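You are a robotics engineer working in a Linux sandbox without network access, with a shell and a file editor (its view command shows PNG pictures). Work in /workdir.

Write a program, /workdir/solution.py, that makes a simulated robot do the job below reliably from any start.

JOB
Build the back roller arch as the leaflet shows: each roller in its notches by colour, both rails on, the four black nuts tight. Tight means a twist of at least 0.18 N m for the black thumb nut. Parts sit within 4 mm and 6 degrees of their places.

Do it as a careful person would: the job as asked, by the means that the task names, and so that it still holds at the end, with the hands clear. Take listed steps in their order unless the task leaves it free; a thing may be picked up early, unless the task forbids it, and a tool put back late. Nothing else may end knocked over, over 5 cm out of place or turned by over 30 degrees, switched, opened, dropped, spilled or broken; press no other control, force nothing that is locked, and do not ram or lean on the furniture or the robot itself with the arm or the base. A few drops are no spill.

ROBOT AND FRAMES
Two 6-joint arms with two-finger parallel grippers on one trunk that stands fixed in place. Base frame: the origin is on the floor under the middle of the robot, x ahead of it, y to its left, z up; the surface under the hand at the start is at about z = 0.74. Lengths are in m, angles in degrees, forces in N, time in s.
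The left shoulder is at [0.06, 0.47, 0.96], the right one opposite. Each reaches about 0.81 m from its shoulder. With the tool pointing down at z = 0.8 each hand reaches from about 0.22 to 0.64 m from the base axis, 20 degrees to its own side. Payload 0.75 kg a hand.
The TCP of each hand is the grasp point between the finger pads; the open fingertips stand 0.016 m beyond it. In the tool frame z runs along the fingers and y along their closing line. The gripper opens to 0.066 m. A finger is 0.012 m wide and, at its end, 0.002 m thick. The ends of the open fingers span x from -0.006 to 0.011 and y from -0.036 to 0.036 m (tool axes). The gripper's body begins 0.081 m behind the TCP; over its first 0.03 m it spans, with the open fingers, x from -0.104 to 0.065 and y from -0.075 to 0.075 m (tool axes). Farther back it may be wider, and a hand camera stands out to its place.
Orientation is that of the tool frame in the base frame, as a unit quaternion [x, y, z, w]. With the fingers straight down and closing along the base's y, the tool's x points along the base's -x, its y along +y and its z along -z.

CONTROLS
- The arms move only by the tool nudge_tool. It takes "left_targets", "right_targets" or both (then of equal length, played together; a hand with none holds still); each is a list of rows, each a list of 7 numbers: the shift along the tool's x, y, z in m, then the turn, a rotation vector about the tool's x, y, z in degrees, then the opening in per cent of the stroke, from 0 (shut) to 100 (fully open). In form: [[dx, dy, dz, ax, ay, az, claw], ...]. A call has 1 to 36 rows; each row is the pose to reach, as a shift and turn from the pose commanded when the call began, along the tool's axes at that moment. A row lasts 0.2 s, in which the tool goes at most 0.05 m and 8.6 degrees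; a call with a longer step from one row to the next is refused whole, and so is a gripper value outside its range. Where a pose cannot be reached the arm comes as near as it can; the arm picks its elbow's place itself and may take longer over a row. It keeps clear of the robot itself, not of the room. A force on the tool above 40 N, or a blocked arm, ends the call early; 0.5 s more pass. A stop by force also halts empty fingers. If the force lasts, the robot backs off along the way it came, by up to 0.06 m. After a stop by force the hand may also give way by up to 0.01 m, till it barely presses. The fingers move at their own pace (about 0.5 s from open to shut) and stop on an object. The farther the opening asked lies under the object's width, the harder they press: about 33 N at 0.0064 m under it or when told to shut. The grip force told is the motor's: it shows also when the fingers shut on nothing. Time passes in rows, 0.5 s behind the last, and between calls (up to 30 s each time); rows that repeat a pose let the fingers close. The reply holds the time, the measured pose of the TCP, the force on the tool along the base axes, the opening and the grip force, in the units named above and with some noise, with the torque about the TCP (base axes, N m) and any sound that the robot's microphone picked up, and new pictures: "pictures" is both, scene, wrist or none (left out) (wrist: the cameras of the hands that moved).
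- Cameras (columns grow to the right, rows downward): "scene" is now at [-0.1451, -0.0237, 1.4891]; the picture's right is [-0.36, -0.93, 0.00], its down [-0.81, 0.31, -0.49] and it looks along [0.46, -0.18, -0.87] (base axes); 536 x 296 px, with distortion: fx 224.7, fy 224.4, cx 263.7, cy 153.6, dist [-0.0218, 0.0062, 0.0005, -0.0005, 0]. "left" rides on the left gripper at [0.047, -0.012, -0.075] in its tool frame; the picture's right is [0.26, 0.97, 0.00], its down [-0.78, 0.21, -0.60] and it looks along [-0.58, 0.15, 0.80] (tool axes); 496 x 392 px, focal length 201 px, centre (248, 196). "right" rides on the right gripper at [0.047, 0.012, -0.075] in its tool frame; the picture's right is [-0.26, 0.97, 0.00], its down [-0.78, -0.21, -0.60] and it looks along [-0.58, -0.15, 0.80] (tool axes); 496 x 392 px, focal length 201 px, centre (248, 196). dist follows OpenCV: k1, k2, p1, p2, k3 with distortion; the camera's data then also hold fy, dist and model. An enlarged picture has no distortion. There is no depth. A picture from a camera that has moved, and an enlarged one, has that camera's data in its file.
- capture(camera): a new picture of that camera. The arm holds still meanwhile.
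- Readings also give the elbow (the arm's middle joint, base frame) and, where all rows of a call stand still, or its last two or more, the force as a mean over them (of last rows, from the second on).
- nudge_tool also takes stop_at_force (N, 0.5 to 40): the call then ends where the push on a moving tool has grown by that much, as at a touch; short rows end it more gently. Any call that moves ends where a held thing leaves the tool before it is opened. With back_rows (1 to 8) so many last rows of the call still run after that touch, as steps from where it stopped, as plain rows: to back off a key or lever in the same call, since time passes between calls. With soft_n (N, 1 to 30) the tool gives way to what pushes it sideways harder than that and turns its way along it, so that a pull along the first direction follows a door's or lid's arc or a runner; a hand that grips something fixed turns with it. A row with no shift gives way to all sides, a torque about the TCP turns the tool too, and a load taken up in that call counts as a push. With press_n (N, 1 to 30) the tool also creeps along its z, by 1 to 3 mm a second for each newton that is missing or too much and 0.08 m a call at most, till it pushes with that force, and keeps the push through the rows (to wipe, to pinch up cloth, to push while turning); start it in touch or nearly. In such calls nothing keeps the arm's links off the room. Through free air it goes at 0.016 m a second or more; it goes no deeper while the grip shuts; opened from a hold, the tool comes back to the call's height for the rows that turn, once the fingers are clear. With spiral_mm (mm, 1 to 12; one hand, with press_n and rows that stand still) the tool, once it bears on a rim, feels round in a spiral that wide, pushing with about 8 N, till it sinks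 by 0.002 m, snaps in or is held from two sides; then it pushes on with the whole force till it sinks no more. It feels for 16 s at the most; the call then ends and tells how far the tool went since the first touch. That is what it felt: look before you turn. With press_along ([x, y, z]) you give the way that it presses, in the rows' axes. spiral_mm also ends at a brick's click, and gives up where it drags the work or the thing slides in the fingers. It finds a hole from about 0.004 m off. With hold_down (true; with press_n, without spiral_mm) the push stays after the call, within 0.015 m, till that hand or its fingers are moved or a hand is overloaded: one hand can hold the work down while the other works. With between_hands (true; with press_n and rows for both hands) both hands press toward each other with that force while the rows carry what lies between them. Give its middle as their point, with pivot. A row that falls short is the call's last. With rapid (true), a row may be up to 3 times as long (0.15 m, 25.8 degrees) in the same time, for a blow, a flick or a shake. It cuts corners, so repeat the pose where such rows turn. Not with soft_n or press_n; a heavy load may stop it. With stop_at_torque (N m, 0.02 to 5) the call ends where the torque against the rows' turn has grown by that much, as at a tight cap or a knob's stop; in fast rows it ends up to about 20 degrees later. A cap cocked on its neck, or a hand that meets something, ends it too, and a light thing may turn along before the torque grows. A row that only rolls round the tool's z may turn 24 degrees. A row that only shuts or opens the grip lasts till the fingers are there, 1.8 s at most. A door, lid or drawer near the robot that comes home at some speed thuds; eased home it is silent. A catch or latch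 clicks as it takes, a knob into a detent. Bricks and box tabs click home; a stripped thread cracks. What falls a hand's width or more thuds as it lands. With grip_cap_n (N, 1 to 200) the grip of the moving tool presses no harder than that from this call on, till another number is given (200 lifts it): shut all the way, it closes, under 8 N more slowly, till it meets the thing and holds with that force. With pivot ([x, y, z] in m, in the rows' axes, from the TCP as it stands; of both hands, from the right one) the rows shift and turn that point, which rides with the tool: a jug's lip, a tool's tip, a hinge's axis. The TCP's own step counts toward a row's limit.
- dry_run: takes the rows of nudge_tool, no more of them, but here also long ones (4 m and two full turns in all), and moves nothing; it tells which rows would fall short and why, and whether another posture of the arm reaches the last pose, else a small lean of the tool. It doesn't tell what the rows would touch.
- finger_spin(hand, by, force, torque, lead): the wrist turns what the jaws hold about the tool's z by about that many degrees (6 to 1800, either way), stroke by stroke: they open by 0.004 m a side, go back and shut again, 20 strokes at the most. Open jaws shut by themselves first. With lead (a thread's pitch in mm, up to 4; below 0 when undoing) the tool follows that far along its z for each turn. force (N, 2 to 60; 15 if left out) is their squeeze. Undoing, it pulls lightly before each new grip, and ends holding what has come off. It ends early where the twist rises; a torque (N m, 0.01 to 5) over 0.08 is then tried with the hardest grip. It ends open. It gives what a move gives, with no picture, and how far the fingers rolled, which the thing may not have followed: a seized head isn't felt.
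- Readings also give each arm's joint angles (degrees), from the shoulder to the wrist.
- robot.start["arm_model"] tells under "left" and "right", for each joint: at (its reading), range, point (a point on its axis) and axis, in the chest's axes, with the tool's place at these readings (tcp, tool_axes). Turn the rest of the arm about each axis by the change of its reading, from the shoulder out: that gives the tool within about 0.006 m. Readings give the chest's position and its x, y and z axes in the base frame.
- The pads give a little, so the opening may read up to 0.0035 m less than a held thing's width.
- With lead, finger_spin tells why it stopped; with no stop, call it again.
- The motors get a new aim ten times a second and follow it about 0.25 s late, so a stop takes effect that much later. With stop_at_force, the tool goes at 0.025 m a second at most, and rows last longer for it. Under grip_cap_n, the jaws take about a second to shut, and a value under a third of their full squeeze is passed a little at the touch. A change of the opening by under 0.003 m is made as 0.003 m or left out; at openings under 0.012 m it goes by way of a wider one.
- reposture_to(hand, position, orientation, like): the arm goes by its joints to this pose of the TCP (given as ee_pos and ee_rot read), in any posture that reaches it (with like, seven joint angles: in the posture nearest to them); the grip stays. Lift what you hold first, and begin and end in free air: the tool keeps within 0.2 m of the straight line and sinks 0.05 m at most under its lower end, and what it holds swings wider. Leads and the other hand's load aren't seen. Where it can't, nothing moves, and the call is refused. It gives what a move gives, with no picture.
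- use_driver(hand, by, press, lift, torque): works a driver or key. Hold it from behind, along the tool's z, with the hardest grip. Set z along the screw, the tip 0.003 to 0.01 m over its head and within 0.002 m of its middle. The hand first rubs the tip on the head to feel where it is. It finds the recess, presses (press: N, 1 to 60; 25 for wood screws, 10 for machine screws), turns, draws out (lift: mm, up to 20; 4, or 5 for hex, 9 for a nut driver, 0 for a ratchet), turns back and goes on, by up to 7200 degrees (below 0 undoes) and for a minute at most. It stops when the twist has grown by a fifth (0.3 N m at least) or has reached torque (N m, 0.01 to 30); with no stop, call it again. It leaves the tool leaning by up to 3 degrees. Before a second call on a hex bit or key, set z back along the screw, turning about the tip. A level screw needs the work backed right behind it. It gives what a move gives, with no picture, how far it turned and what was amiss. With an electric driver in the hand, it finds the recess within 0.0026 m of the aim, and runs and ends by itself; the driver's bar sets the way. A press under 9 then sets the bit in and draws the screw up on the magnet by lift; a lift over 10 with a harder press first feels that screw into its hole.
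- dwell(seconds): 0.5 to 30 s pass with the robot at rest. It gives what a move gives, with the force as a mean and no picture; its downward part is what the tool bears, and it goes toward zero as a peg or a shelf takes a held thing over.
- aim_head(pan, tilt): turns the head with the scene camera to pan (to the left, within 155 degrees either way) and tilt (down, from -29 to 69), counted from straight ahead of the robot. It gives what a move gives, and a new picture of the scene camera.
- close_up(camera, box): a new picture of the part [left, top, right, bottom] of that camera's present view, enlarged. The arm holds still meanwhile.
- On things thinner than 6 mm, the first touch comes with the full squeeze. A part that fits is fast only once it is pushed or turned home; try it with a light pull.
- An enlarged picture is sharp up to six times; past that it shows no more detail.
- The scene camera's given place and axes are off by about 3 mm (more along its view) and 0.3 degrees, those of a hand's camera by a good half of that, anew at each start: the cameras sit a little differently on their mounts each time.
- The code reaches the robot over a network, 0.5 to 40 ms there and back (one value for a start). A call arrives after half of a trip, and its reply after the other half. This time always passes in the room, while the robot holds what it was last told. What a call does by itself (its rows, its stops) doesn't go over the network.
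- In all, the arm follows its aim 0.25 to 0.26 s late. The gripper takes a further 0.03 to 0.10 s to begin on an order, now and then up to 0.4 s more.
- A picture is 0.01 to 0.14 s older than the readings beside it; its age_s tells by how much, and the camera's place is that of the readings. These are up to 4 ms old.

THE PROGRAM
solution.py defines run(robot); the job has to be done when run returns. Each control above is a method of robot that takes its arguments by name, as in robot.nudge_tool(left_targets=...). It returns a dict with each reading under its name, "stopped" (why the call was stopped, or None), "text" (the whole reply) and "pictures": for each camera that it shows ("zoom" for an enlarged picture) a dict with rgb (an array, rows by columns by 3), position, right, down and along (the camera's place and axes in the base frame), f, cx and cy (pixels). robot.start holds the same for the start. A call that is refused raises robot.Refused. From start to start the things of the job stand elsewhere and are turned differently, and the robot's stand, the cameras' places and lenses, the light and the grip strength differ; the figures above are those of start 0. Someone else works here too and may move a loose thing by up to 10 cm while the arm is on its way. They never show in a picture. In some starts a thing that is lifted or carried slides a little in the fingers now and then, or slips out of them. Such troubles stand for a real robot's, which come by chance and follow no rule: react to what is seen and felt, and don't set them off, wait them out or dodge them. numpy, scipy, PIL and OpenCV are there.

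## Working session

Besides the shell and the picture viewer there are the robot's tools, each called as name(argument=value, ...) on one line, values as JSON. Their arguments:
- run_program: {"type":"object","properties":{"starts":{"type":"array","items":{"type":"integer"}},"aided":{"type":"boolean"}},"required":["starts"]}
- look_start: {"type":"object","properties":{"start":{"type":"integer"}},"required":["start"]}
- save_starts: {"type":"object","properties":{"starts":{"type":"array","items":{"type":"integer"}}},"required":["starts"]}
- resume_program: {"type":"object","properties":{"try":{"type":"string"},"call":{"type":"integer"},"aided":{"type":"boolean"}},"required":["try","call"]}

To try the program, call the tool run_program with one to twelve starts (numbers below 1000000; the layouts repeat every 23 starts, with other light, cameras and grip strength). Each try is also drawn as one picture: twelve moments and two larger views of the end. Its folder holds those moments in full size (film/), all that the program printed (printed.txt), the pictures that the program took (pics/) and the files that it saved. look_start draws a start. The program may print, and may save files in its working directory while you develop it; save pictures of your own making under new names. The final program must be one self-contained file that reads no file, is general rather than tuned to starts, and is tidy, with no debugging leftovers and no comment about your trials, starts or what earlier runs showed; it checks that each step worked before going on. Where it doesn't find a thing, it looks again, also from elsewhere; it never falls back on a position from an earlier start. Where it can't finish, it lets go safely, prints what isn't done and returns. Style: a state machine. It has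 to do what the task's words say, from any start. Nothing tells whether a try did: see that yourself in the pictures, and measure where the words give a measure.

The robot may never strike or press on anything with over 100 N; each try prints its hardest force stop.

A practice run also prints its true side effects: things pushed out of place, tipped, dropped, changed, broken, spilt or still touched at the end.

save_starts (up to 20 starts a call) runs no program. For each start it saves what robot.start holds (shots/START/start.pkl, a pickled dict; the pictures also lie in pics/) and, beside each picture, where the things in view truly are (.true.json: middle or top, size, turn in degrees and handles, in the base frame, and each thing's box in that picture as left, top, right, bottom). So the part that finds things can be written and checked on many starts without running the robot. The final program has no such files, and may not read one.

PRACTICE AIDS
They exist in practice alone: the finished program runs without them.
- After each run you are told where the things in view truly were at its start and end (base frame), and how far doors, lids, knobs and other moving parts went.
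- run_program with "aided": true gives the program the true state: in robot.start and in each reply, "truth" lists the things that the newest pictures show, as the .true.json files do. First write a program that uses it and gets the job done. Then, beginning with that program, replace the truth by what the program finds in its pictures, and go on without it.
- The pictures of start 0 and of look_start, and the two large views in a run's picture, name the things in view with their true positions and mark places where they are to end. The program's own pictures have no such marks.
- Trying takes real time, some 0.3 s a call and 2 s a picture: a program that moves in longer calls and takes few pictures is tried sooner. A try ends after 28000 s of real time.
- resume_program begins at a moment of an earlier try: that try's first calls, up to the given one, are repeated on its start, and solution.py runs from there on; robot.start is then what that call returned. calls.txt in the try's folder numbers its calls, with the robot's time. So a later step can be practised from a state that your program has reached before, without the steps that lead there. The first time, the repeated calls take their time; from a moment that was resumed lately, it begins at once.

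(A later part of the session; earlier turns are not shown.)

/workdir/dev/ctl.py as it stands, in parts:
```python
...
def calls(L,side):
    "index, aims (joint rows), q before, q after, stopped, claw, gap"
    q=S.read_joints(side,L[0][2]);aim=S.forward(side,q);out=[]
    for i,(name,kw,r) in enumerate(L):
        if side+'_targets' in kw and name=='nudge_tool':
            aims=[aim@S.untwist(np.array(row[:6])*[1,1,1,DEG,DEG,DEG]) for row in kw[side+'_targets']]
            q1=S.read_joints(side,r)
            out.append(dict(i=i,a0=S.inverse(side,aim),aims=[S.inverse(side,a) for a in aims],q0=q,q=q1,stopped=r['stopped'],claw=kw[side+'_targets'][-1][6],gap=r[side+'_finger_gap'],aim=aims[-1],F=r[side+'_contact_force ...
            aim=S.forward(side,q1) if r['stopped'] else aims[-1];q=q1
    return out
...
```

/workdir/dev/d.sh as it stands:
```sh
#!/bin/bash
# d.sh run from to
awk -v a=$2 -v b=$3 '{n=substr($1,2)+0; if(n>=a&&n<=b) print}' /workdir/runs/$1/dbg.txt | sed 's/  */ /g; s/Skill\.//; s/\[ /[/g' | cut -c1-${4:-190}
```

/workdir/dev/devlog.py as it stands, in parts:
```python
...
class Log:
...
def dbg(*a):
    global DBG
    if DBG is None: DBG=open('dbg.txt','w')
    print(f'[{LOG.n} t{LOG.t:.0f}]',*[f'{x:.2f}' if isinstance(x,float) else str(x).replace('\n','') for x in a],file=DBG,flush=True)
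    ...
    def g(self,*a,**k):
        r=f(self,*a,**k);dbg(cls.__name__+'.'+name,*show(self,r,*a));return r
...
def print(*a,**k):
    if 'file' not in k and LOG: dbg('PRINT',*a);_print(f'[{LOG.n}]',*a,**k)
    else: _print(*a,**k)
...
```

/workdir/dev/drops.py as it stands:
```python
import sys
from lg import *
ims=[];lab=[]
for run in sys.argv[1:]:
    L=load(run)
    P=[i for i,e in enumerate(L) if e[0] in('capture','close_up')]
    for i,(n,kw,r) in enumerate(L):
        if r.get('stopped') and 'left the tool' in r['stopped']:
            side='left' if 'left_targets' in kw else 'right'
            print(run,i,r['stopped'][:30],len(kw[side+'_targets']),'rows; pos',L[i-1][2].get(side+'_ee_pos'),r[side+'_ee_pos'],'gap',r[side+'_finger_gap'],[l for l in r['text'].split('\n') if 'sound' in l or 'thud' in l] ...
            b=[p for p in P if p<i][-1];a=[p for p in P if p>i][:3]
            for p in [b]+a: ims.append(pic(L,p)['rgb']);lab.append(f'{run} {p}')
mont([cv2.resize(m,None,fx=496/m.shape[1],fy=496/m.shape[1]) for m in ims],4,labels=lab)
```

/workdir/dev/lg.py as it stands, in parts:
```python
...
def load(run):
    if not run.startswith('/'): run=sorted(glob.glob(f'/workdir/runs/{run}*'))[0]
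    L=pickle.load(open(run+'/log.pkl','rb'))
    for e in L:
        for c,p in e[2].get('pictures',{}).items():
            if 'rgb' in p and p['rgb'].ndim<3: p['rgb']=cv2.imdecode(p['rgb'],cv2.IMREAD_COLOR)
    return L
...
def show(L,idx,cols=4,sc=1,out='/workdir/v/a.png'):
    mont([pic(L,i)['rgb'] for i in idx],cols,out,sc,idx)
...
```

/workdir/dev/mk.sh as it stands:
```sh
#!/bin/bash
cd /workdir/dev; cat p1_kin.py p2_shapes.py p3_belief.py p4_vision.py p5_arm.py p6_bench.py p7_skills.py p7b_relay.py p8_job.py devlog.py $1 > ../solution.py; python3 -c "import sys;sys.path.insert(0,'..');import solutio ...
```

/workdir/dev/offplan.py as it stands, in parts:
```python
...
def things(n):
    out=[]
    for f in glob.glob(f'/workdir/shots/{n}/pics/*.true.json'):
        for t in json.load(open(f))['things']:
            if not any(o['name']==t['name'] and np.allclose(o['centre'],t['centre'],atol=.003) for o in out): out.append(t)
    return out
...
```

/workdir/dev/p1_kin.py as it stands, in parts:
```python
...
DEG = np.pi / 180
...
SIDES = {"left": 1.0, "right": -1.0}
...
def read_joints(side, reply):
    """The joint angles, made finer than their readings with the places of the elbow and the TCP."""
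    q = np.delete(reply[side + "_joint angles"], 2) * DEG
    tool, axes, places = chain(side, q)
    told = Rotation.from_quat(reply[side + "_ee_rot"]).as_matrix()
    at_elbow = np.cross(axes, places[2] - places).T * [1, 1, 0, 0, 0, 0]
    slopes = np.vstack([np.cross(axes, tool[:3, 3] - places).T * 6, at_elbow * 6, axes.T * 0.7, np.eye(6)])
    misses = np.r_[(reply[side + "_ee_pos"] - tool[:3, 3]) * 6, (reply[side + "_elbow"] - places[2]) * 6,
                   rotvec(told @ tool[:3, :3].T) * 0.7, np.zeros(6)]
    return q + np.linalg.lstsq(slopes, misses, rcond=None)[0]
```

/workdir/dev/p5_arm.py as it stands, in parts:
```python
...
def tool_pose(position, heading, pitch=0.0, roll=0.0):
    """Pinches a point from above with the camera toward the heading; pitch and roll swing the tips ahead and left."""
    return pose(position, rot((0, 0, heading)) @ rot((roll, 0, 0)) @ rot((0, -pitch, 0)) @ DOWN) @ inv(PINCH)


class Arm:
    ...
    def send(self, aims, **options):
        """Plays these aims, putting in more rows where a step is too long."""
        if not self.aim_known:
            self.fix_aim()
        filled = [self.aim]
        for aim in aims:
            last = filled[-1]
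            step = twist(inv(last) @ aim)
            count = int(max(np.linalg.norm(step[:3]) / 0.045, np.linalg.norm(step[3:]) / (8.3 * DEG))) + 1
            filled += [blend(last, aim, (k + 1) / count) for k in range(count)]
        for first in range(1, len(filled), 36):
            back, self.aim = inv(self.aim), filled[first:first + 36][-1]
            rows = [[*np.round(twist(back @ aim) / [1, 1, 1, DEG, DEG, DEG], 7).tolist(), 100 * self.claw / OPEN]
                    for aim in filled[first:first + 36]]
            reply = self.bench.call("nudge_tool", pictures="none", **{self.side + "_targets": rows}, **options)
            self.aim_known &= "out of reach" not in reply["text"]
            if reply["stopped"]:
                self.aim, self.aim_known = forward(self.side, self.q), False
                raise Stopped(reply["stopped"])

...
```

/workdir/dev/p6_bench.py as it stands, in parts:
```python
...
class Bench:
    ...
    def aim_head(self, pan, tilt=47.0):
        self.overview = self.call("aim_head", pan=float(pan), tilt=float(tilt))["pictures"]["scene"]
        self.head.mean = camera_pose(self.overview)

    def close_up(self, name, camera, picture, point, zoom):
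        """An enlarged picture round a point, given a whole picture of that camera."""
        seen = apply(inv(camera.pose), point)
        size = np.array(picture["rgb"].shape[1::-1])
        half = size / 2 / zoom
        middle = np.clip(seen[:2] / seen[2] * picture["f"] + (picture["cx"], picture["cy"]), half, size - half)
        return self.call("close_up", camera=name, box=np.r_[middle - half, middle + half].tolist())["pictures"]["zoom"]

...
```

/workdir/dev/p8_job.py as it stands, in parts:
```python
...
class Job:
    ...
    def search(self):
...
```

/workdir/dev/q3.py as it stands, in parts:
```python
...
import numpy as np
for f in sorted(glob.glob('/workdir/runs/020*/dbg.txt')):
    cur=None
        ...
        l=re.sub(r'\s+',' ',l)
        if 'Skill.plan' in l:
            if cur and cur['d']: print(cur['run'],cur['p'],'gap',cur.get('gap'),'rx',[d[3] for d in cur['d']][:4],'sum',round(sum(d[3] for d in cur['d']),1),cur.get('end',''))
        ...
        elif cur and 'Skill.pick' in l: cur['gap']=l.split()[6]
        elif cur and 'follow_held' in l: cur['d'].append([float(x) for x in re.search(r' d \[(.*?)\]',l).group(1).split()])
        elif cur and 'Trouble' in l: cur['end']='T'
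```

View /workdir/v/a.png

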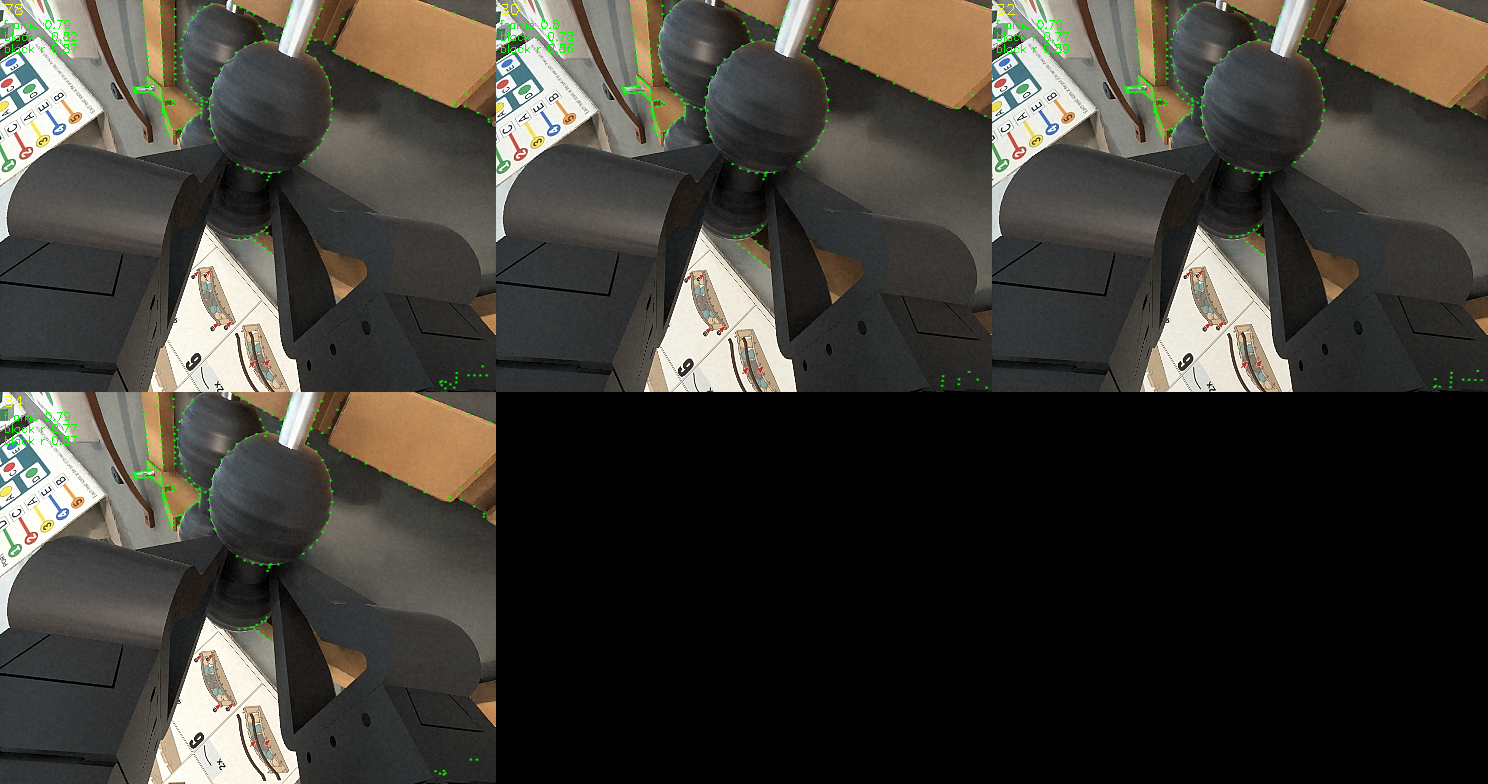

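```bash
cd /workdir/dev; cat > q4.py <<'E'
import re,glob,sys
import numpy as np
sys.path.insert(0,'..')
from lg import *
out=[]
for f in sorted(glob.glob('/workdir/runs/020*/dbg.txt')):
    cur=None;L=pickle.load(open(f.replace('dbg.txt','log.pkl'),'rb'))
    for l in open(f):
        l=re.sub(r'\s+',' ',l)
        if 'Skill.plan' in l:
            cur=l.split('plan')[1].split() if 'roller' in l else None;k=0
        elif cur and 'follow_held' in l:
            m=[float(x) for x in re.search(r' miss \[(.*?)\]',l).group(1).split()]
            n=int(l[1:].split()[0])
            if m[2]<14 and abs(m[0])<5 and k==0:
                k=1;side=cur[3]
                a=[i for i in range(n) if L[i][0]=='nudge_tool'][-2:]
                out.append((int(cur[-1]),f.split('/')[3][4:],' '.join(cur[:2]),side,n,m[2],m[5],m[0],m[1],'F',np.round(np.subtract(L[a[1]][2][side+'_contact_force'],L[a[0]][2][side+'_contact_force']),0),'elbow',L[a[1]][2][side+'_joint angles'][3]))
for o in sorted(out,key=lambda o:o[0]): print(*o)
E
python3 q4.py
```

```text
1 start0 right black right 67 -0.2 1.7 0.9 1.7 F [-3. -3.  0.] elbow 53.6
6 start0 left black right 89 1.8 2.3 -0.3 0.7 F [-1.  0. -0.] elbow 44.7
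7 start0 right teal right 110 3.4 3.5 -0.1 0.8 F [-4. -3.  1.] elbow 72.7
7 start2 right teal right 95 1.5 1.1 -0.3 0.5 F [-4. -3. -1.] elbow 55.3
7 start2 right beige right 247 3.3 3.5 -0.1 -0.2 F [-2. -1.  0.] elbow 61.5
7 start7 right teal right 121 2.4 2.6 0.4 -1.0 F [-1. -1. -0.] elbow 54.6
9 start2 right black right 53 4.9 5.3 0.5 -1.2 F [-9. -6.  0.] elbow 52.3
9 start7 right black right 69 1.0 1.1 0.3 -0.4 F [ 2.  2. -1.] elbow 48.1
14 start0 right beige right 157 1.8 1.3 -0.8 1.4 F [ 4.  0. -1.] elbow 84.0
14 start19 right beige right 191 1.4 1.3 -0.4 -0.4 F [-7. -4. -1.] elbow 48.2
14 start5 left beige left 162 3.9 4.0 -0.3 -0.4 F [-2.  1.  0.] elbow 54.0
14 start7 right beige right 168 1.4 0.6 0.1 1.1 F [4. 1. 2.] elbow 70.4
15 start19 left beige left 217 4.7 4.8 0.2 -0.9 F [-2.  0.  0.] elbow 47.2
15 start20 left beige left 161 1.9 1.9 -0.1 1.0 F [-1.  0. -1.] elbow 57.1
15 start5 left teal left 121 4.1 5.0 0.1 1.2 F [ 6. -3.  2.] elbow 49.5
15 start5 right beige right 184 2.7 2.2 -0.3 0.8 F [-2. -1.  0.] elbow 47.2
15 start9 right teal right 127 1.0 0.9 -0.0 -0.4 F [0. 0. 0.] elbow 61.0
22 start19 right teal right 148 4.7 4.4 0.3 0.1 F [-11.  -7.  -1.] elbow 48.2
22 start2 left black right 74 4.5 5.1 0.4 -0.0 F [-2. -1.  0.] elbow 35.1
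22 start20 left teal left 91 1.3 0.9 0.1 0.3 F [ 5. -3. -0.] elbow 49.9
22 start20 right beige right 183 3.4 2.9 -0.7 -0.6 F [-8. -5.  2.] elbow 50.2
22 start7 left beige left 188 4.1 3.9 0.0 -0.5 F [ 2. -1.  0.] elbow 46.8
22 start9 right black right 84 5.0 5.5 0.4 -1.9 F [-4. -4. -1.] elbow 48.3
22 start9 left black right 104 0.8 2.7 0.2 -1.0 F [4. 3. 0.] elbow 37.7
29 start0 left beige left 184 2.1 2.2 0.0 0.4 F [ 3. -3. -0.] elbow 51.8
29 start19 left teal left 170 2.1 1.9 -0.2 0.2 F [-2.  2.  0.] elbow 45.4
29 start5 left black left 71 3.3 3.8 -0.8 -0.4 F [ 1. -0. -1.] elbow 45.3
29 start5 right teal right 142 2.6 2.6 0.3 0.5 F [4. 3. 0.] elbow 47.0
34 start2 left beige left 272 12.8 14.2 -1.8 -1.2 F [-12.  11.   5.] elbow 37.6
34 start2 left beige left 340 1.2 1.5 0.0 0.1 F [ 2. -2.  0.] elbow 37.2
35 start19 right black right 55 4.5 5.1 0.7 -0.6 F [-4. -4.  0.] elbow 47.4
35 start20 left black left 41 6.1 6.9 0.8 -1.5 F [-3.  2.  1.] elbow 51.3
35 start20 right teal right 131 4.5 4.4 0.0 -0.6 F [-3. -3.  0.] elbow 47.9
36 start19 left black left 118 8.1 8.7 -0.9 -1.8 F [-2.  3.  6.] elbow 43.5
42 start0 left teal left 134 2.7 2.9 -0.7 -2.1 F [ 9. -6. -0.] elbow 49.6
42 start5 right black right 98 3.0 3.8 0.5 -1.1 F [6. 2. 1.] elbow 44.0
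42 start7 left teal left 142 4.6 4.8 -0.5 -1.6 F [-1. -0.  1.] elbow 48.6
43 start19 left black left 75 7.6 7.7 0.2 -1.6 F [-9.  6.  1.] elbow 53.0
43 start20 right black right 69 -0.1 0.1 -0.0 -0.6 F [ 7.  6. -2.] elbow 42.7
44 start2 left teal left 212 11.6 10.0 -0.8 -0.0 F [-5.  4.  6.] elbow 48.9
44 start7 left black left 92 9.6 9.3 -1.7 -1.2 F [-4.  5.  5.] elbow 46.9
46 start2 left teal left 120 13.2 13.6 -1.7 -0.5 F [3. 1. 8.] elbow 47.5
46 start2 left teal left 168 12.7 13.5 -1.7 -1.2 F [-2.  4.  8.] elbow 43.8
```

```bash
cd /workdir/dev; sed -n 70,78p ../runs/020_start19/calls.txt | cut -c1-150; cat > e_peek.py <<'E'

def main(robot):
    st=robot.robot.start
    r=robot.dwell(seconds=0.5)
    side='left' if r['left_ee_pos'][2]<r['right_ee_pos'][2] else 'right'
    oth='right' if side=='left' else 'left'
    p=np.array(r[side+'_ee_pos']);print(side,p)
    k=SIDES[side]
    robot.aim_head(pan=0.,tilt=47.)
    robot.close_up(camera='scene',box=[200,90,340,170])
    for pos,head,pitch in (((p[0]-0.16,p[1]-k*0.06,0.83),k*0.6,55),((p[0]-0.08,p[1]-k*0.16,0.85),k*0.9,55)):
        t=tool_pose(pos,head,pitch*DEG)
        try:
            robot.reposture_to(hand=oth,position=t[:3,3].tolist(),orientation=Rotation.from_matrix(t[:3,:3]).as_quat().tolist())
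            robot.capture(camera=oth)
        except robot.Refused as e: print(e)
E
./mk.sh e_peek.py
```

```text
70 146.5 s nudge_tool
71 146.5 s capture
72 149.6 s nudge_tool
73 149.7 s capture
74 152.6 s nudge_tool
75 152.7 s capture
76 154.9 s nudge_tool
77 156.6 s nudge_tool
78 156.7 s capture
```

resume_program(try="020_start19", call=75)

```text
start 19: the program ran to its end; ended at 161 s after 7 calls; force stops 0; side effects: arch roller is still touched; picture: runs/021_start19/film.png
truly, at the start (base frame, m): roller frame middle [0.568, -0.026, 0.771], turned -90.0 degrees; beige roller middle [0.419, 0.028, 0.768], turned -92.0 degrees; teal roller middle [0.412, -0.14, 0.768], turned -92.0 degrees; black roller middle [0.423, 0.14, 0.768], turned -92.0 degrees; black roller middle [0.414, -0.084, 0.768], turned -92.0 degrees; teal roller middle [0.421, 0.084, 0.768], turned -92.0 degrees; beige roller middle [0.416, -0.028, 0.768], turned -92.0 degrees; curved keeper rail middle [0.582, 0.209, 0.765], turned 2.0 degrees; curved keeper rail middle [0.555, -0.24, 0.765], turned 0.0 degrees; black thumb nut middle [0.496, 0.261, 0.747], turned 157.0 degrees; black thumb nut middle [0.673, 0.133, 0.747], turned 119.0 degrees; black thumb nut middle [0.421, -0.303, 0.747], turned -104.0 degrees; black thumb nut middle [0.692, -0.323, 0.747], turned -143.0 degrees; ribbed roller rest middle [0.417, 0.0, 0.745], turned -92.0 degrees
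truly, at the end (base frame, m): roller frame middle [0.564, -0.012, 0.771], turned -90.0 degrees; beige roller middle [0.419, 0.028, 0.768], turned -92.0 degrees; teal roller middle [0.412, -0.14, 0.768], turned -92.0 degrees; black roller middle [0.566, 0.011, 0.801], turned -90.0 degrees; black roller middle [0.565, -0.035, 0.793], turned -90.0 degrees; teal roller middle [0.421, 0.084, 0.768], turned -92.0 degrees; beige roller middle [0.416, -0.028, 0.768], turned -92.0 degrees; curved keeper rail middle [0.582, 0.209, 0.765], turned 2.0 degrees; curved keeper rail middle [0.555, -0.24, 0.765], turned 0.0 degrees; black thumb nut middle [0.496, 0.261, 0.747], turned 157.0 degrees; black thumb nut middle [0.673, 0.133, 0.747], turned 119.0 degrees; black thumb nut middle [0.421, -0.303, 0.747], turned -104.0 degrees; black thumb nut middle [0.692, -0.323, 0.747], turned -143.0 degrees; ribbed roller rest middle [0.418, -0.001, 0.745], turned -92.0 degrees; orange plug middle [0.49, -0.418, 0.747], turned -90.0 degrees; red plug middle [0.525, -0.418, 0.747], turned -90.0 degrees
[1] left [0.58 0.02 0.82]
```

```bash
cd /workdir/dev; python3 -c "
from lg import *
L=load('021_start19');I=[i for i,e in enumerate(L) if e[0] in('capture','close_up')];show(L,I,3,1.2)"
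```

```text
(no output)
```

View /workdir/v/a.png

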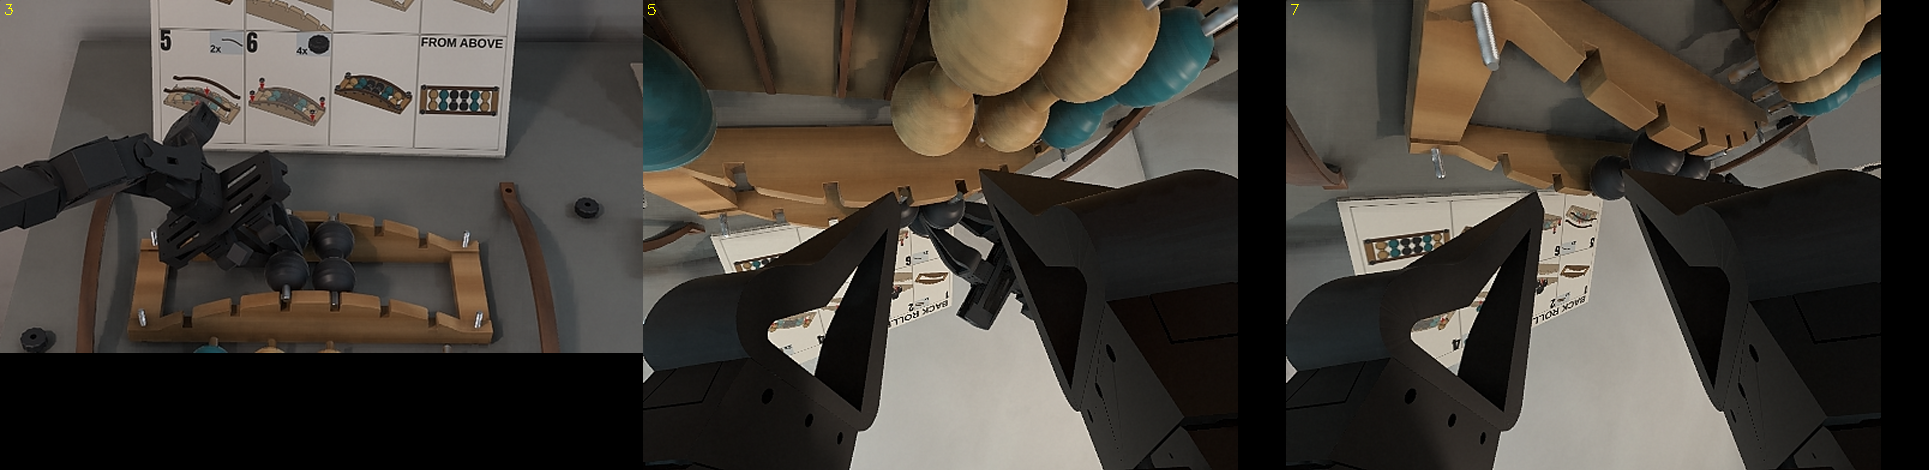

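```bash
cd /workdir/dev; for r in 0 5; do grep -h "regrip\|stroke \|SEATED.*nut" ../runs/020_start$r/dbg.txt | sed 's/  */ /g; s/NutFit.regrip//; s/\[ /[/g' | awk '/stroke|SEATED/{print substr($0,1,70);next}{i=index($0,"frame"); printf "%s ", substr($0,i+6)} END{print ""}' | cut -c1-420; done
```

```text
[353 t602] stroke right 0.00 130.67 220.00
[508.1 -115.7 88.1] [506.4 -116.6 87.6] [506. -117. 87.4] [504.5 -117.2 87. ] [503.1 -118.3 86.5] [502.3 -119. 86.1] [501.3 -119.4 85.8] [499.4 -119.8 85.5] [498.4 -120.2 85.1] [498. -119.4 84.2] [497.3 -119.5 83.8] [495.9 -119.7 83.4] [496. -119.8 83.4] [465 t893] SEATED far right nut [0.78 0.77] [-0. -0.3 0.1 0. 0. -0. ]
[498 t960] stroke left 0.00 63.49 220.00
[494.6 -120.6 83.4] [492.8 -119.7 83.9] [492.4 -119.8 84. ] [490.6 -119.9 84.6] [489.7 -120.1 84.8] [488.1 -119.4 85.4] [487. -119.1 85.8] [484.9 -118.8 86.5] [483.8 -118.6 86.7] [482.6 -118.6 87.2] [481.4 -118.7 87.5] [480.2 -118.1 88.1] [479.9 -118. 88.2] [480. -117.9 88.3] [479.8 -117.7 88.2] [628 t1291] SEATED near left nut [0.75 0.75] [0.1 0.1 -0.8 0. 0. 0. ]
[682 t1390] stroke right 0.00 137.82 220.00
[479.3 -117.3 87.6] [478.7 -117.2 87.2] [478.3 -117.2 87. ] [477.6 -117.8 86.8] [477.4 -118. 86.7] [476.5 -118. 86.3] [475.3 -117.5 85.9] [473.6 -117.4 85.6] [472.9 -117. 85.5] [471.7 -117.2 85. ] [470.9 -117.5 84.8] [470.2 -117.4 84.7] [470. -117.5 84.7] [799 t1692] SEATED near right nut [0.82 0.78] [0. -0.2 0.1 0. 0. 0. ]
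[824 t1741] stroke left 25.00 8.30 95.00
[468.3 -116.8 84.5] [466.9 -116. 84.7] [466.8 -116.1 84.9] [466.5 -115.8 84.8] [465.6 -115.4 84.9] [465.9 -115.1 84.8] [466.1 -114.5 84.9] [465.7 -114.2 85. ] [465.6 -114. 85.1] [465.1 -113.8 85.2] [464.8 -113.6 85.3] [464.6 -113.3 85.5] [464.5 -113.1 85.6] [464.2 -112.8 85.6] [464.2 -112.9 85.6] [463.8 -112.5 85.9] [463.7 -111.9 86. ] [463.9 -111.8 86.3] [463.2 -111.6 86.3] [462.7 -111.3 86.3] [462.8 -111.3 86.5] [4

[509 t959] stroke right 0.00 149.28 220.00
[545.3 38.4 87.4] [543.3 38.2 86.8] [540.2 38.7 86.2] [539.4 38.8 85.6] [536.3 39. 84.6] [534.4 38.9 83.8] [533.2 39.6 83.5] [532.4 40.1 83.3] [531.2 40.3 83. ] [529.2 40.5 82.4] [527.4 40.2 81.8] [526.7 40. 81.6] [525.8 40.1 81.3] [524.2 40.2 80.9] [637 t1284] SEATED near right nut [0.75 0.78] [-0. 0.1 -0.6 -0.1 -0. -
[672 t1351] stroke right 5.00 104.44 140.00
[523.7 39.8 80.4] [523.3 39.7 80.3] [523. 39.7 80.1] [522.7 39.4 80.1] [522.5 39.3 80. ] [522.5 39.2 79.9] [522.5 39.2 80. ] [522.5 39.2 79.9] [522.4 39.2 80. ] [521.9 39.4 80. ] [521.3 39.4 79.8] [520.7 39.5 79.5] [520.1 39.3 79.3] [519.4 39.1 79.1] [518.9 39.2 78.9] [518.4 38.9 78.9] [517.9 38.8 78.5] [799 t1682] SEATED far right nut [0.8 0.78] [0. -0. -0.6 0. -0. -0. ]
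[852 t1780] stroke left 0.00 79.35 220.00
[516.5 39.4 78.6] [516.2 39.3 78.8] [515.7 39.4 79.2] [514.9 39.2 79.7] [512.8 39.4 80. ] [511.2 39.6 80.4] [510.3 39.6 80.5] [509.9 39.3 80.5] [509.6 39.1 80.7] [509.6 39.2 80.7] [509.1 39.5 80.9] [509. 39.3 80.9] [508.9 39.2 80.9] [509.1 39.2 80.9] [508.9 39.4 81. ] [972 t2099] SEATED near left nut [0.81 0.78] [0.1 0.2 -1.1 -0.1 0.1 -0
[997 t2150] stroke left 5.00 32.52 120.00
[508.2 40.1 81.5] [508.1 40. 81.5] [507.3 40.6 81.7] [506.7 40.8 82. ] [506.1 41.4 82.4] [505.5 41.3 82.6] [505.3 41.8 82.7] [504.9 42. 82.7] [504.9 42. 82.9] [504.5 42.3 83. ] [503.7 42.6 83.4] [502.8 43.3 83.6] [502.7 43.4 83.6] [501.9 43.8 83.9] [501.7 43.7 83.9] [501.1 43.8 84. ] [501. 44.1 84.1] [499.5 44.5 84.6] [498.9 44.9 84.9] [1168 t2584] SEATED far left nut [0.8 0.8] [-0. 0. 0.2 -0. 0. -0. ]
```

```bash
cd /workdir/dev; ./d.sh 020_start2 385 484 | grep -v "sight" | sed 's/follow_held//; s/in hand.*miss/miss/' | head -48
```

```text
[386 t748]  [nan 0.85] miss [393.9 67.7 16. 5.5 -257.2 9.2]
[389 t760]  [0.81 0.8 ] miss [0.9 -0.7 53.3 0.9 -0. 59.2]
[393 t768]  [0.79 0.72] miss [2.1 -0.4 50.9 2. 0.5 59.8]
[396 t772]  [0.77 0.68] miss [1.6 -0.3 30.5 1.5 0.4 36.5]
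[400 t775]  [0.76 0.62] miss [-0.4 0.5 26.5 -0.4 0.2 32.4]
[403 t778]  [0.78 0.68] miss [1.7 2. 22. 1.5 2.8 32.4]
[406 t780]  [0.8 0.63] miss [1.7 0.3 29.2 1.7 -0. 32.9]
[410 t783]  [0.74 0.6 ] miss [-0. 1.8 31.9 -0.1 3.2 35.9]
[414 t786]  [0.8 0.7] miss [1.6 -0.4 22.2 1.6 -0.8 28.3]
[418 t788]  [0.79 0.74] miss [0.4 0.6 26.2 0.3 0.5 32.7]
[421 t790]  [0.79 0.7 ] miss [-0.7 -1. 26.8 -0.8 0.9 29.4]
[424 t793]  [0.77 0.71] miss [-0.5 -1.1 34.1 -0.5 1.1 39.2]
[428 t796]  [0.82 0.71] miss [2.3 1.4 21.6 2.2 -3.1 24.8]
[432 t799]  [0.78 0.63] miss [0.6 1. 26.4 0.6 0.9 32.6]
[436 t802]  [0.8 0.73] miss [0.7 -0.8 18.2 0.6 -1.3 25.7]
[440 t805]  [0.8 0.72] miss [0.1 1.3 27.6 0. 1.1 33.1]
[444 t807]  [0.8 0.68] miss [0.7 0.2 24.7 0.6 -1. 31. ]
[447 t810]  [0.75 0.72] miss [2.3 -0.9 21.7 2.3 -1. 24.5]
[450 t812]  [0.78 0.67] miss [0.2 0.8 30.9 0.2 1.5 35.1]
[454 t815]  [0.79 0.66] miss [0.8 -0.2 25.1 0.8 0.1 30.7]
[457 t818]  [0.78 0.69] miss [0.6 2.5 25.4 0.6 2.5 33. ]
[460 t821]  [0.78 0.7 ] miss [0.2 1.2 35.7 0.2 2. 40.4]
[464 t824]  [0.77 0.68] miss [0.9 0.9 31. 0.9 0.7 32.3]
[468 t826]  [0.8 0.72] miss [0.3 -1.8 15.9 0.2 -2.5 23.6]
[472 t829]  [0.77 0.72] miss [1.1 0.6 28. 1.1 1.2 33.7]
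[476 t832]  [0.8 0.71] miss [1.8 0.2 23.3 1.8 0.2 29.6]
[480 t834]  [0.78 0.77] miss [0.3 -1.6 20.8 0.3 -0.9 27.5]
[483 t837]  [0.76 0.62] miss [0.7 0.6 20.1 0.4 0.7 33. ]
[483 t837] PRINT Trouble: the rail does not go over the studs
```

```bash
cd /workdir/dev; ./d.sh 020_start2 340 386 | grep -v "sight\|follow"; python3 -c "
import pickle,numpy as np
L=pickle.load(open('../runs/020_start2/log.pkl','rb'))
for i in range(394,440):
    n,kw,r=L[i]
    if n in('nudge_tool','reposture_to'):
        s='left' if 'left_targets' in kw or kw.get('hand')=='left' else 'right'
        print(i,n,s,len(kw.get(s+'_targets',[])),r[s+'_joint angles'],r[s+'_contact_force'],[l[:100] for l in r['text'].split('\n') if 'reach' in l])
"; ./d.sh 020_start19 385 430 | grep -v "sight" | sed 's/follow_held//; s/in hand.*miss/miss/' | head -12
```

```text
[344 t669] SEATED left beige roller [0.76 0.75] [0.6 0.1 1.2 0.2 0. -0.2]
[350 t680] Bench.look_from_head missing []
[376 t726] EndDraw.work left [542.83 -128.56 740.73 -0.04 0.06 99.59]
[376 t726] plan far rail right cost 5.75 grip 1 lean 11 11 
[384 t746] pick rail right 15.20 [536. -329.67 739.86]
394 nudge_tool right 11 [19.1, 63.7, 0.0, 31.6, 5.2, 82.1, -78.8] [-6.1, -2.9, -0.4] []
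397 nudge_tool right 5 [19.2, 64.1, 0.0, 31.7, 5.2, 81.7, -78.6] [-5.6, -2.4, -0.7] []
401 nudge_tool right 5 [19.6, 64.8, 0.0, 30.5, 3.8, 81.8, -78.0] [4.6, 1.5, -0.1] []
404 nudge_tool right 4 [19.3, 63.2, 0.0, 33.7, 4.6, 80.3, -78.4] [-0.6, -0.2, -1.0] []
407 nudge_tool right 4 [19.5, 64.0, 0.0, 31.7, 4.2, 81.3, -78.1] [4.6, 2.1, -1.5] []
411 nudge_tool right 5 [19.5, 64.1, 0.0, 32.9, 3.9, 80.8, -77.8] [2.3, 0.2, -0.5] []
415 nudge_tool right 4 [19.7, 64.0, 0.0, 32.1, 3.7, 81.3, -77.6] [6.2, 3.3, -0.6] []
419 nudge_tool right 5 [20.2, 64.4, 0.0, 32.0, 2.3, 81.0, -77.0] [5.8, 1.7, 0.0] []
422 nudge_tool right 4 [20.4, 64.5, 0.0, 29.8, 2.0, 83.3, -76.4] [-3.5, -0.7, -0.5] []
425 nudge_tool right 8 [20.3, 64.8, 0.0, 32.2, 1.7, 81.3, -76.1] [3.4, 1.9, -2.2] []
429 nudge_tool right 5 [20.7, 65.9, 0.0, 28.7, 0.9, 83.3, -76.2] [5.1, 3.0, -0.6] []
433 nudge_tool right 4 [20.7, 65.6, 0.0, 30.4, 0.9, 82.1, -76.2] [7.7, 3.5, -1.5] []
437 nudge_tool right 5 [20.7, 64.7, 0.0, 30.6, 1.1, 82.0, -76.3] [0.0, 0.3, -0.3] []
[386 t810]  [nan 0.9] miss [377.9 115.2 26. 56.5 -214.4 8.7]
[389 t821]  [0.86 0.85] miss [0.9 -2.4 51.5 0.9 -0.3 58. ]
[393 t829]  [0.84 0.8 ] miss [1.8 -2.5 39.6 1.2 0.2 59.4]
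[396 t833]  [0.87 0.8 ] miss [-0.3 1.1 31.4 -0.4 1.9 36.2]
[400 t836]  [0.87 0.79] miss [0. 1.4 24.4 -0. 1.5 30.5]
[404 t838]  [0.87 0.81] miss [-0.1 -0.1 25.1 -0.2 0.8 30.7]
[407 t841]  [0.86 0.79] miss [1. 3.1 21.4 0.9 3. 29.3]
[410 t843]  [0.86 0.78] miss [-0.3 0.6 29.3 -0.3 0.7 33. ]
[414 t846]  [0.86 0.8 ] miss [-0.2 4. 32. -0.2 3.5 37.2]
[418 t849]  [0.86 0.81] miss [1.3 1.8 23.1 1.3 0.1 28.2]
[422 t851]  [0.86 0.81] miss [0.2 1.2 23.9 0.1 0.2 29.9]
[426 t854]  [0.86 0.81] miss [-0.3 0.1 26.6 -0.3 1.1 32.1]
```

```bash
cd /workdir/dev; ./mk.sh; cat > q5.py <<'E'
from offplan import *
for n in range(23):
    T=things(n);g=lambda k:[t for t in T if k in t['name']]
    f=g('frame')[0];r=g('rest')[0]
    print(n,'frame',np.round(np.array(f['centre'][:2])*1000).astype(int),int(f['yaw']),'rest',np.round(np.array(r['centre'][:2])*1000).astype(int),int(r['yaw']),'rails',[(int(t['centre'][0]*1000),int(t['centre'][1]*1000),int(t['yaw'])) for t in g('rail')],'nuts',[(int(t['centre'][0]*1000),int(t['centre'][1]*1000)) for t in g('nut')])
E
python3 q5.py | tr -d ',' 
```

```text
0 frame [ 520 -115] -90 rest [ 366 -127] -91 rails [(519 103 0) (520 -376 0)] nuts [(350 156) (471 152) (334 -442) (440 -330)]
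1 frame [ 574 -106] -89 rest [364 -97] -90 rails [(513 114 3) (494 -358 -13)] nuts [(484 171) (628 167) (433 -444) (630 -450)]
2 frame [ 609 -108] -95 rest [ 413 -129] -86 rails [(555 100 0) (535 -328 0)] nuts [(401 152) (683 145) (432 -376) (490 -427)]
3 frame [555  -6] -88 rest [397   2] -91 rails [(514 205 -1) (483 -218 0)] nuts [(496 257) (608 250) (464 -295) (649 -263)]
4 frame [ 589 -122] -87 rest [ 368 -116] -89 rails [(491 93 2) (510 -353 2)] nuts [(366 148) (655 145) (515 -431) (611 -431)]
5 frame [599  38] -100 rest [404  47] -95 rails [(496 256 0) (523 -190 0)] nuts [(357 301) (617 311) (582 -231)]
6 frame [568  -9] -93 rest [390 -12] -88 rails [(505 200 0) (522 -265 -6)] nuts [(399 241) (589 246) (381 -343) (497 -340)]
7 frame [580 -73] -97 rest [391 -65] -91 rails [(523 147 1) (494 -301 2)] nuts [(443 206) (662 205) (473 -362) (743 -295)]
8 frame [ 563 -124] -82 rest [ 358 -100] -89 rails [(510 102 0) (488 -334 0)] nuts [(409 166) (470 142) (495 -423) (653 -412)]
9 frame [ 617 -132] -90 rest [ 436 -102] -87 rails [(561 112 1) (549 -341 1)] nuts [(488 160) (562 164) (481 -395) (651 -398)]
10 frame [543 -10] -91 rest [384 -19] -92 rails [(498 210 0) (559 -218 -1)] nuts [(328 257) (620 279) (399 -287) (521 -284)]
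11 frame [ 559 -125] -95 rest [ 358 -130] -88 rails [(484 104 -1) (498 -343 -1)] nuts [(463 149) (682 149) (379 -411) (582 -420)]
12 frame [ 550 -128] -92 rest [ 378 -111] -83 rails [(492 98 2) (495 -348 3)] nuts [(443 154) (566 172) (402 -407) (538 -424)]
13 frame [576 -21] -80 rest [378 -37] -93 rails [(536 219 0) (488 -242 -1)] nuts [(412 262) (544 264) (559 -339) (400 -301)]
14 frame [589 -19] 98 rest [385 -13] -95 rails [(488 196 0) (505 -240 0)] nuts [(351 241) (711 199) (515 -289) (563 -306)]
15 frame [578 -33] -86 rest [393 -24] -89 rails [(513 198 1) (512 -261 1)] nuts [(470 261) (568 267) (383 -314) (593 -347)]
16 frame [586 -23] -88 rest [380  -9] -95 rails [(487 209 -4) (505 -240 0)] nuts [(384 269) (599 275) (439 -283) (553 -280)]
17 frame [609  81] -86 rest [436  97] -93 rails [(556 319 -1) (607 -148 -4)] nuts [(606 370) (679 362) (447 -206) (725 -235)]
18 frame [585  36] 83 rest [392  38] -98 rails [(505 250 0) (516 -189 -2)] nuts [(436 313) (518 306) (450 -267) (514 -275)]
19 frame [568 -26] -90 rest [417   0] -92 rails [(582 209 2) (555 -240 0)] nuts [(496 261) (673 133) (421 -303) (692 -323)]
20 frame [635  76] -107 rest [413  80] -91 rails [(555 308 2) (534 -165 2)] nuts [(452 377) (755 354) (419 -227) (697 -223)]
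21 frame [ 543 -124] 86 rest [ 368 -102] -86 rails [(455 100 0) (433 -336 1)] nuts [(316 151) (622 148) (402 -379) (507 -441)]
22 frame [ 557 -127] -100 rest [371 -96] -90 rails [(505 100 0) (499 -356 -2)] nuts [(404 158) (613 158) (438 -416) (552 -437)]
```

```bash
cd /workdir/dev; python3 drops.py $(ls ../runs | awk '$0>="011" && $0<"021"') | cut -c1-220
```

```text
017_start1 127 stopped in row 9 (right hand): 11 rows; pos [0.338, -0.1205, 0.7834] [0.3382, -0.1213, 0.8438] gap 0.0 []
017_start6 68 stopped in row 8 (right hand): 11 rows; pos [0.4158, -0.0882, 0.7827] [0.4148, -0.0865, 0.8427] gap 0.0 []
017_start6 375 stopped in row 5 (left hand):  30 rows; pos None [0.359, 0.2012, 0.8538] gap 0.0 []
017_start9 121 stopped in row 4 (left hand):  4 rows; pos [0.5704, -0.013, 0.842] [0.557, -0.0041, 0.806] gap 0.0 []
020_start20 104 stopped in row 9 (right hand): 11 rows; pos [0.4135, -0.0638, 0.7777] [0.4144, -0.063, 0.8302] gap 0.0 []
020_start20 358 stopped in row 7 (left hand):  9 rows; pos [0.5618, 0.3064, 0.7974] [0.5621, 0.3061, 0.833] gap 0.0 []
020_start9 277 stopped in row 7 (left hand):  11 rows; pos [0.4347, -0.013, 0.7765] [0.4347, -0.0139, 0.8201] gap 0.0 []
```

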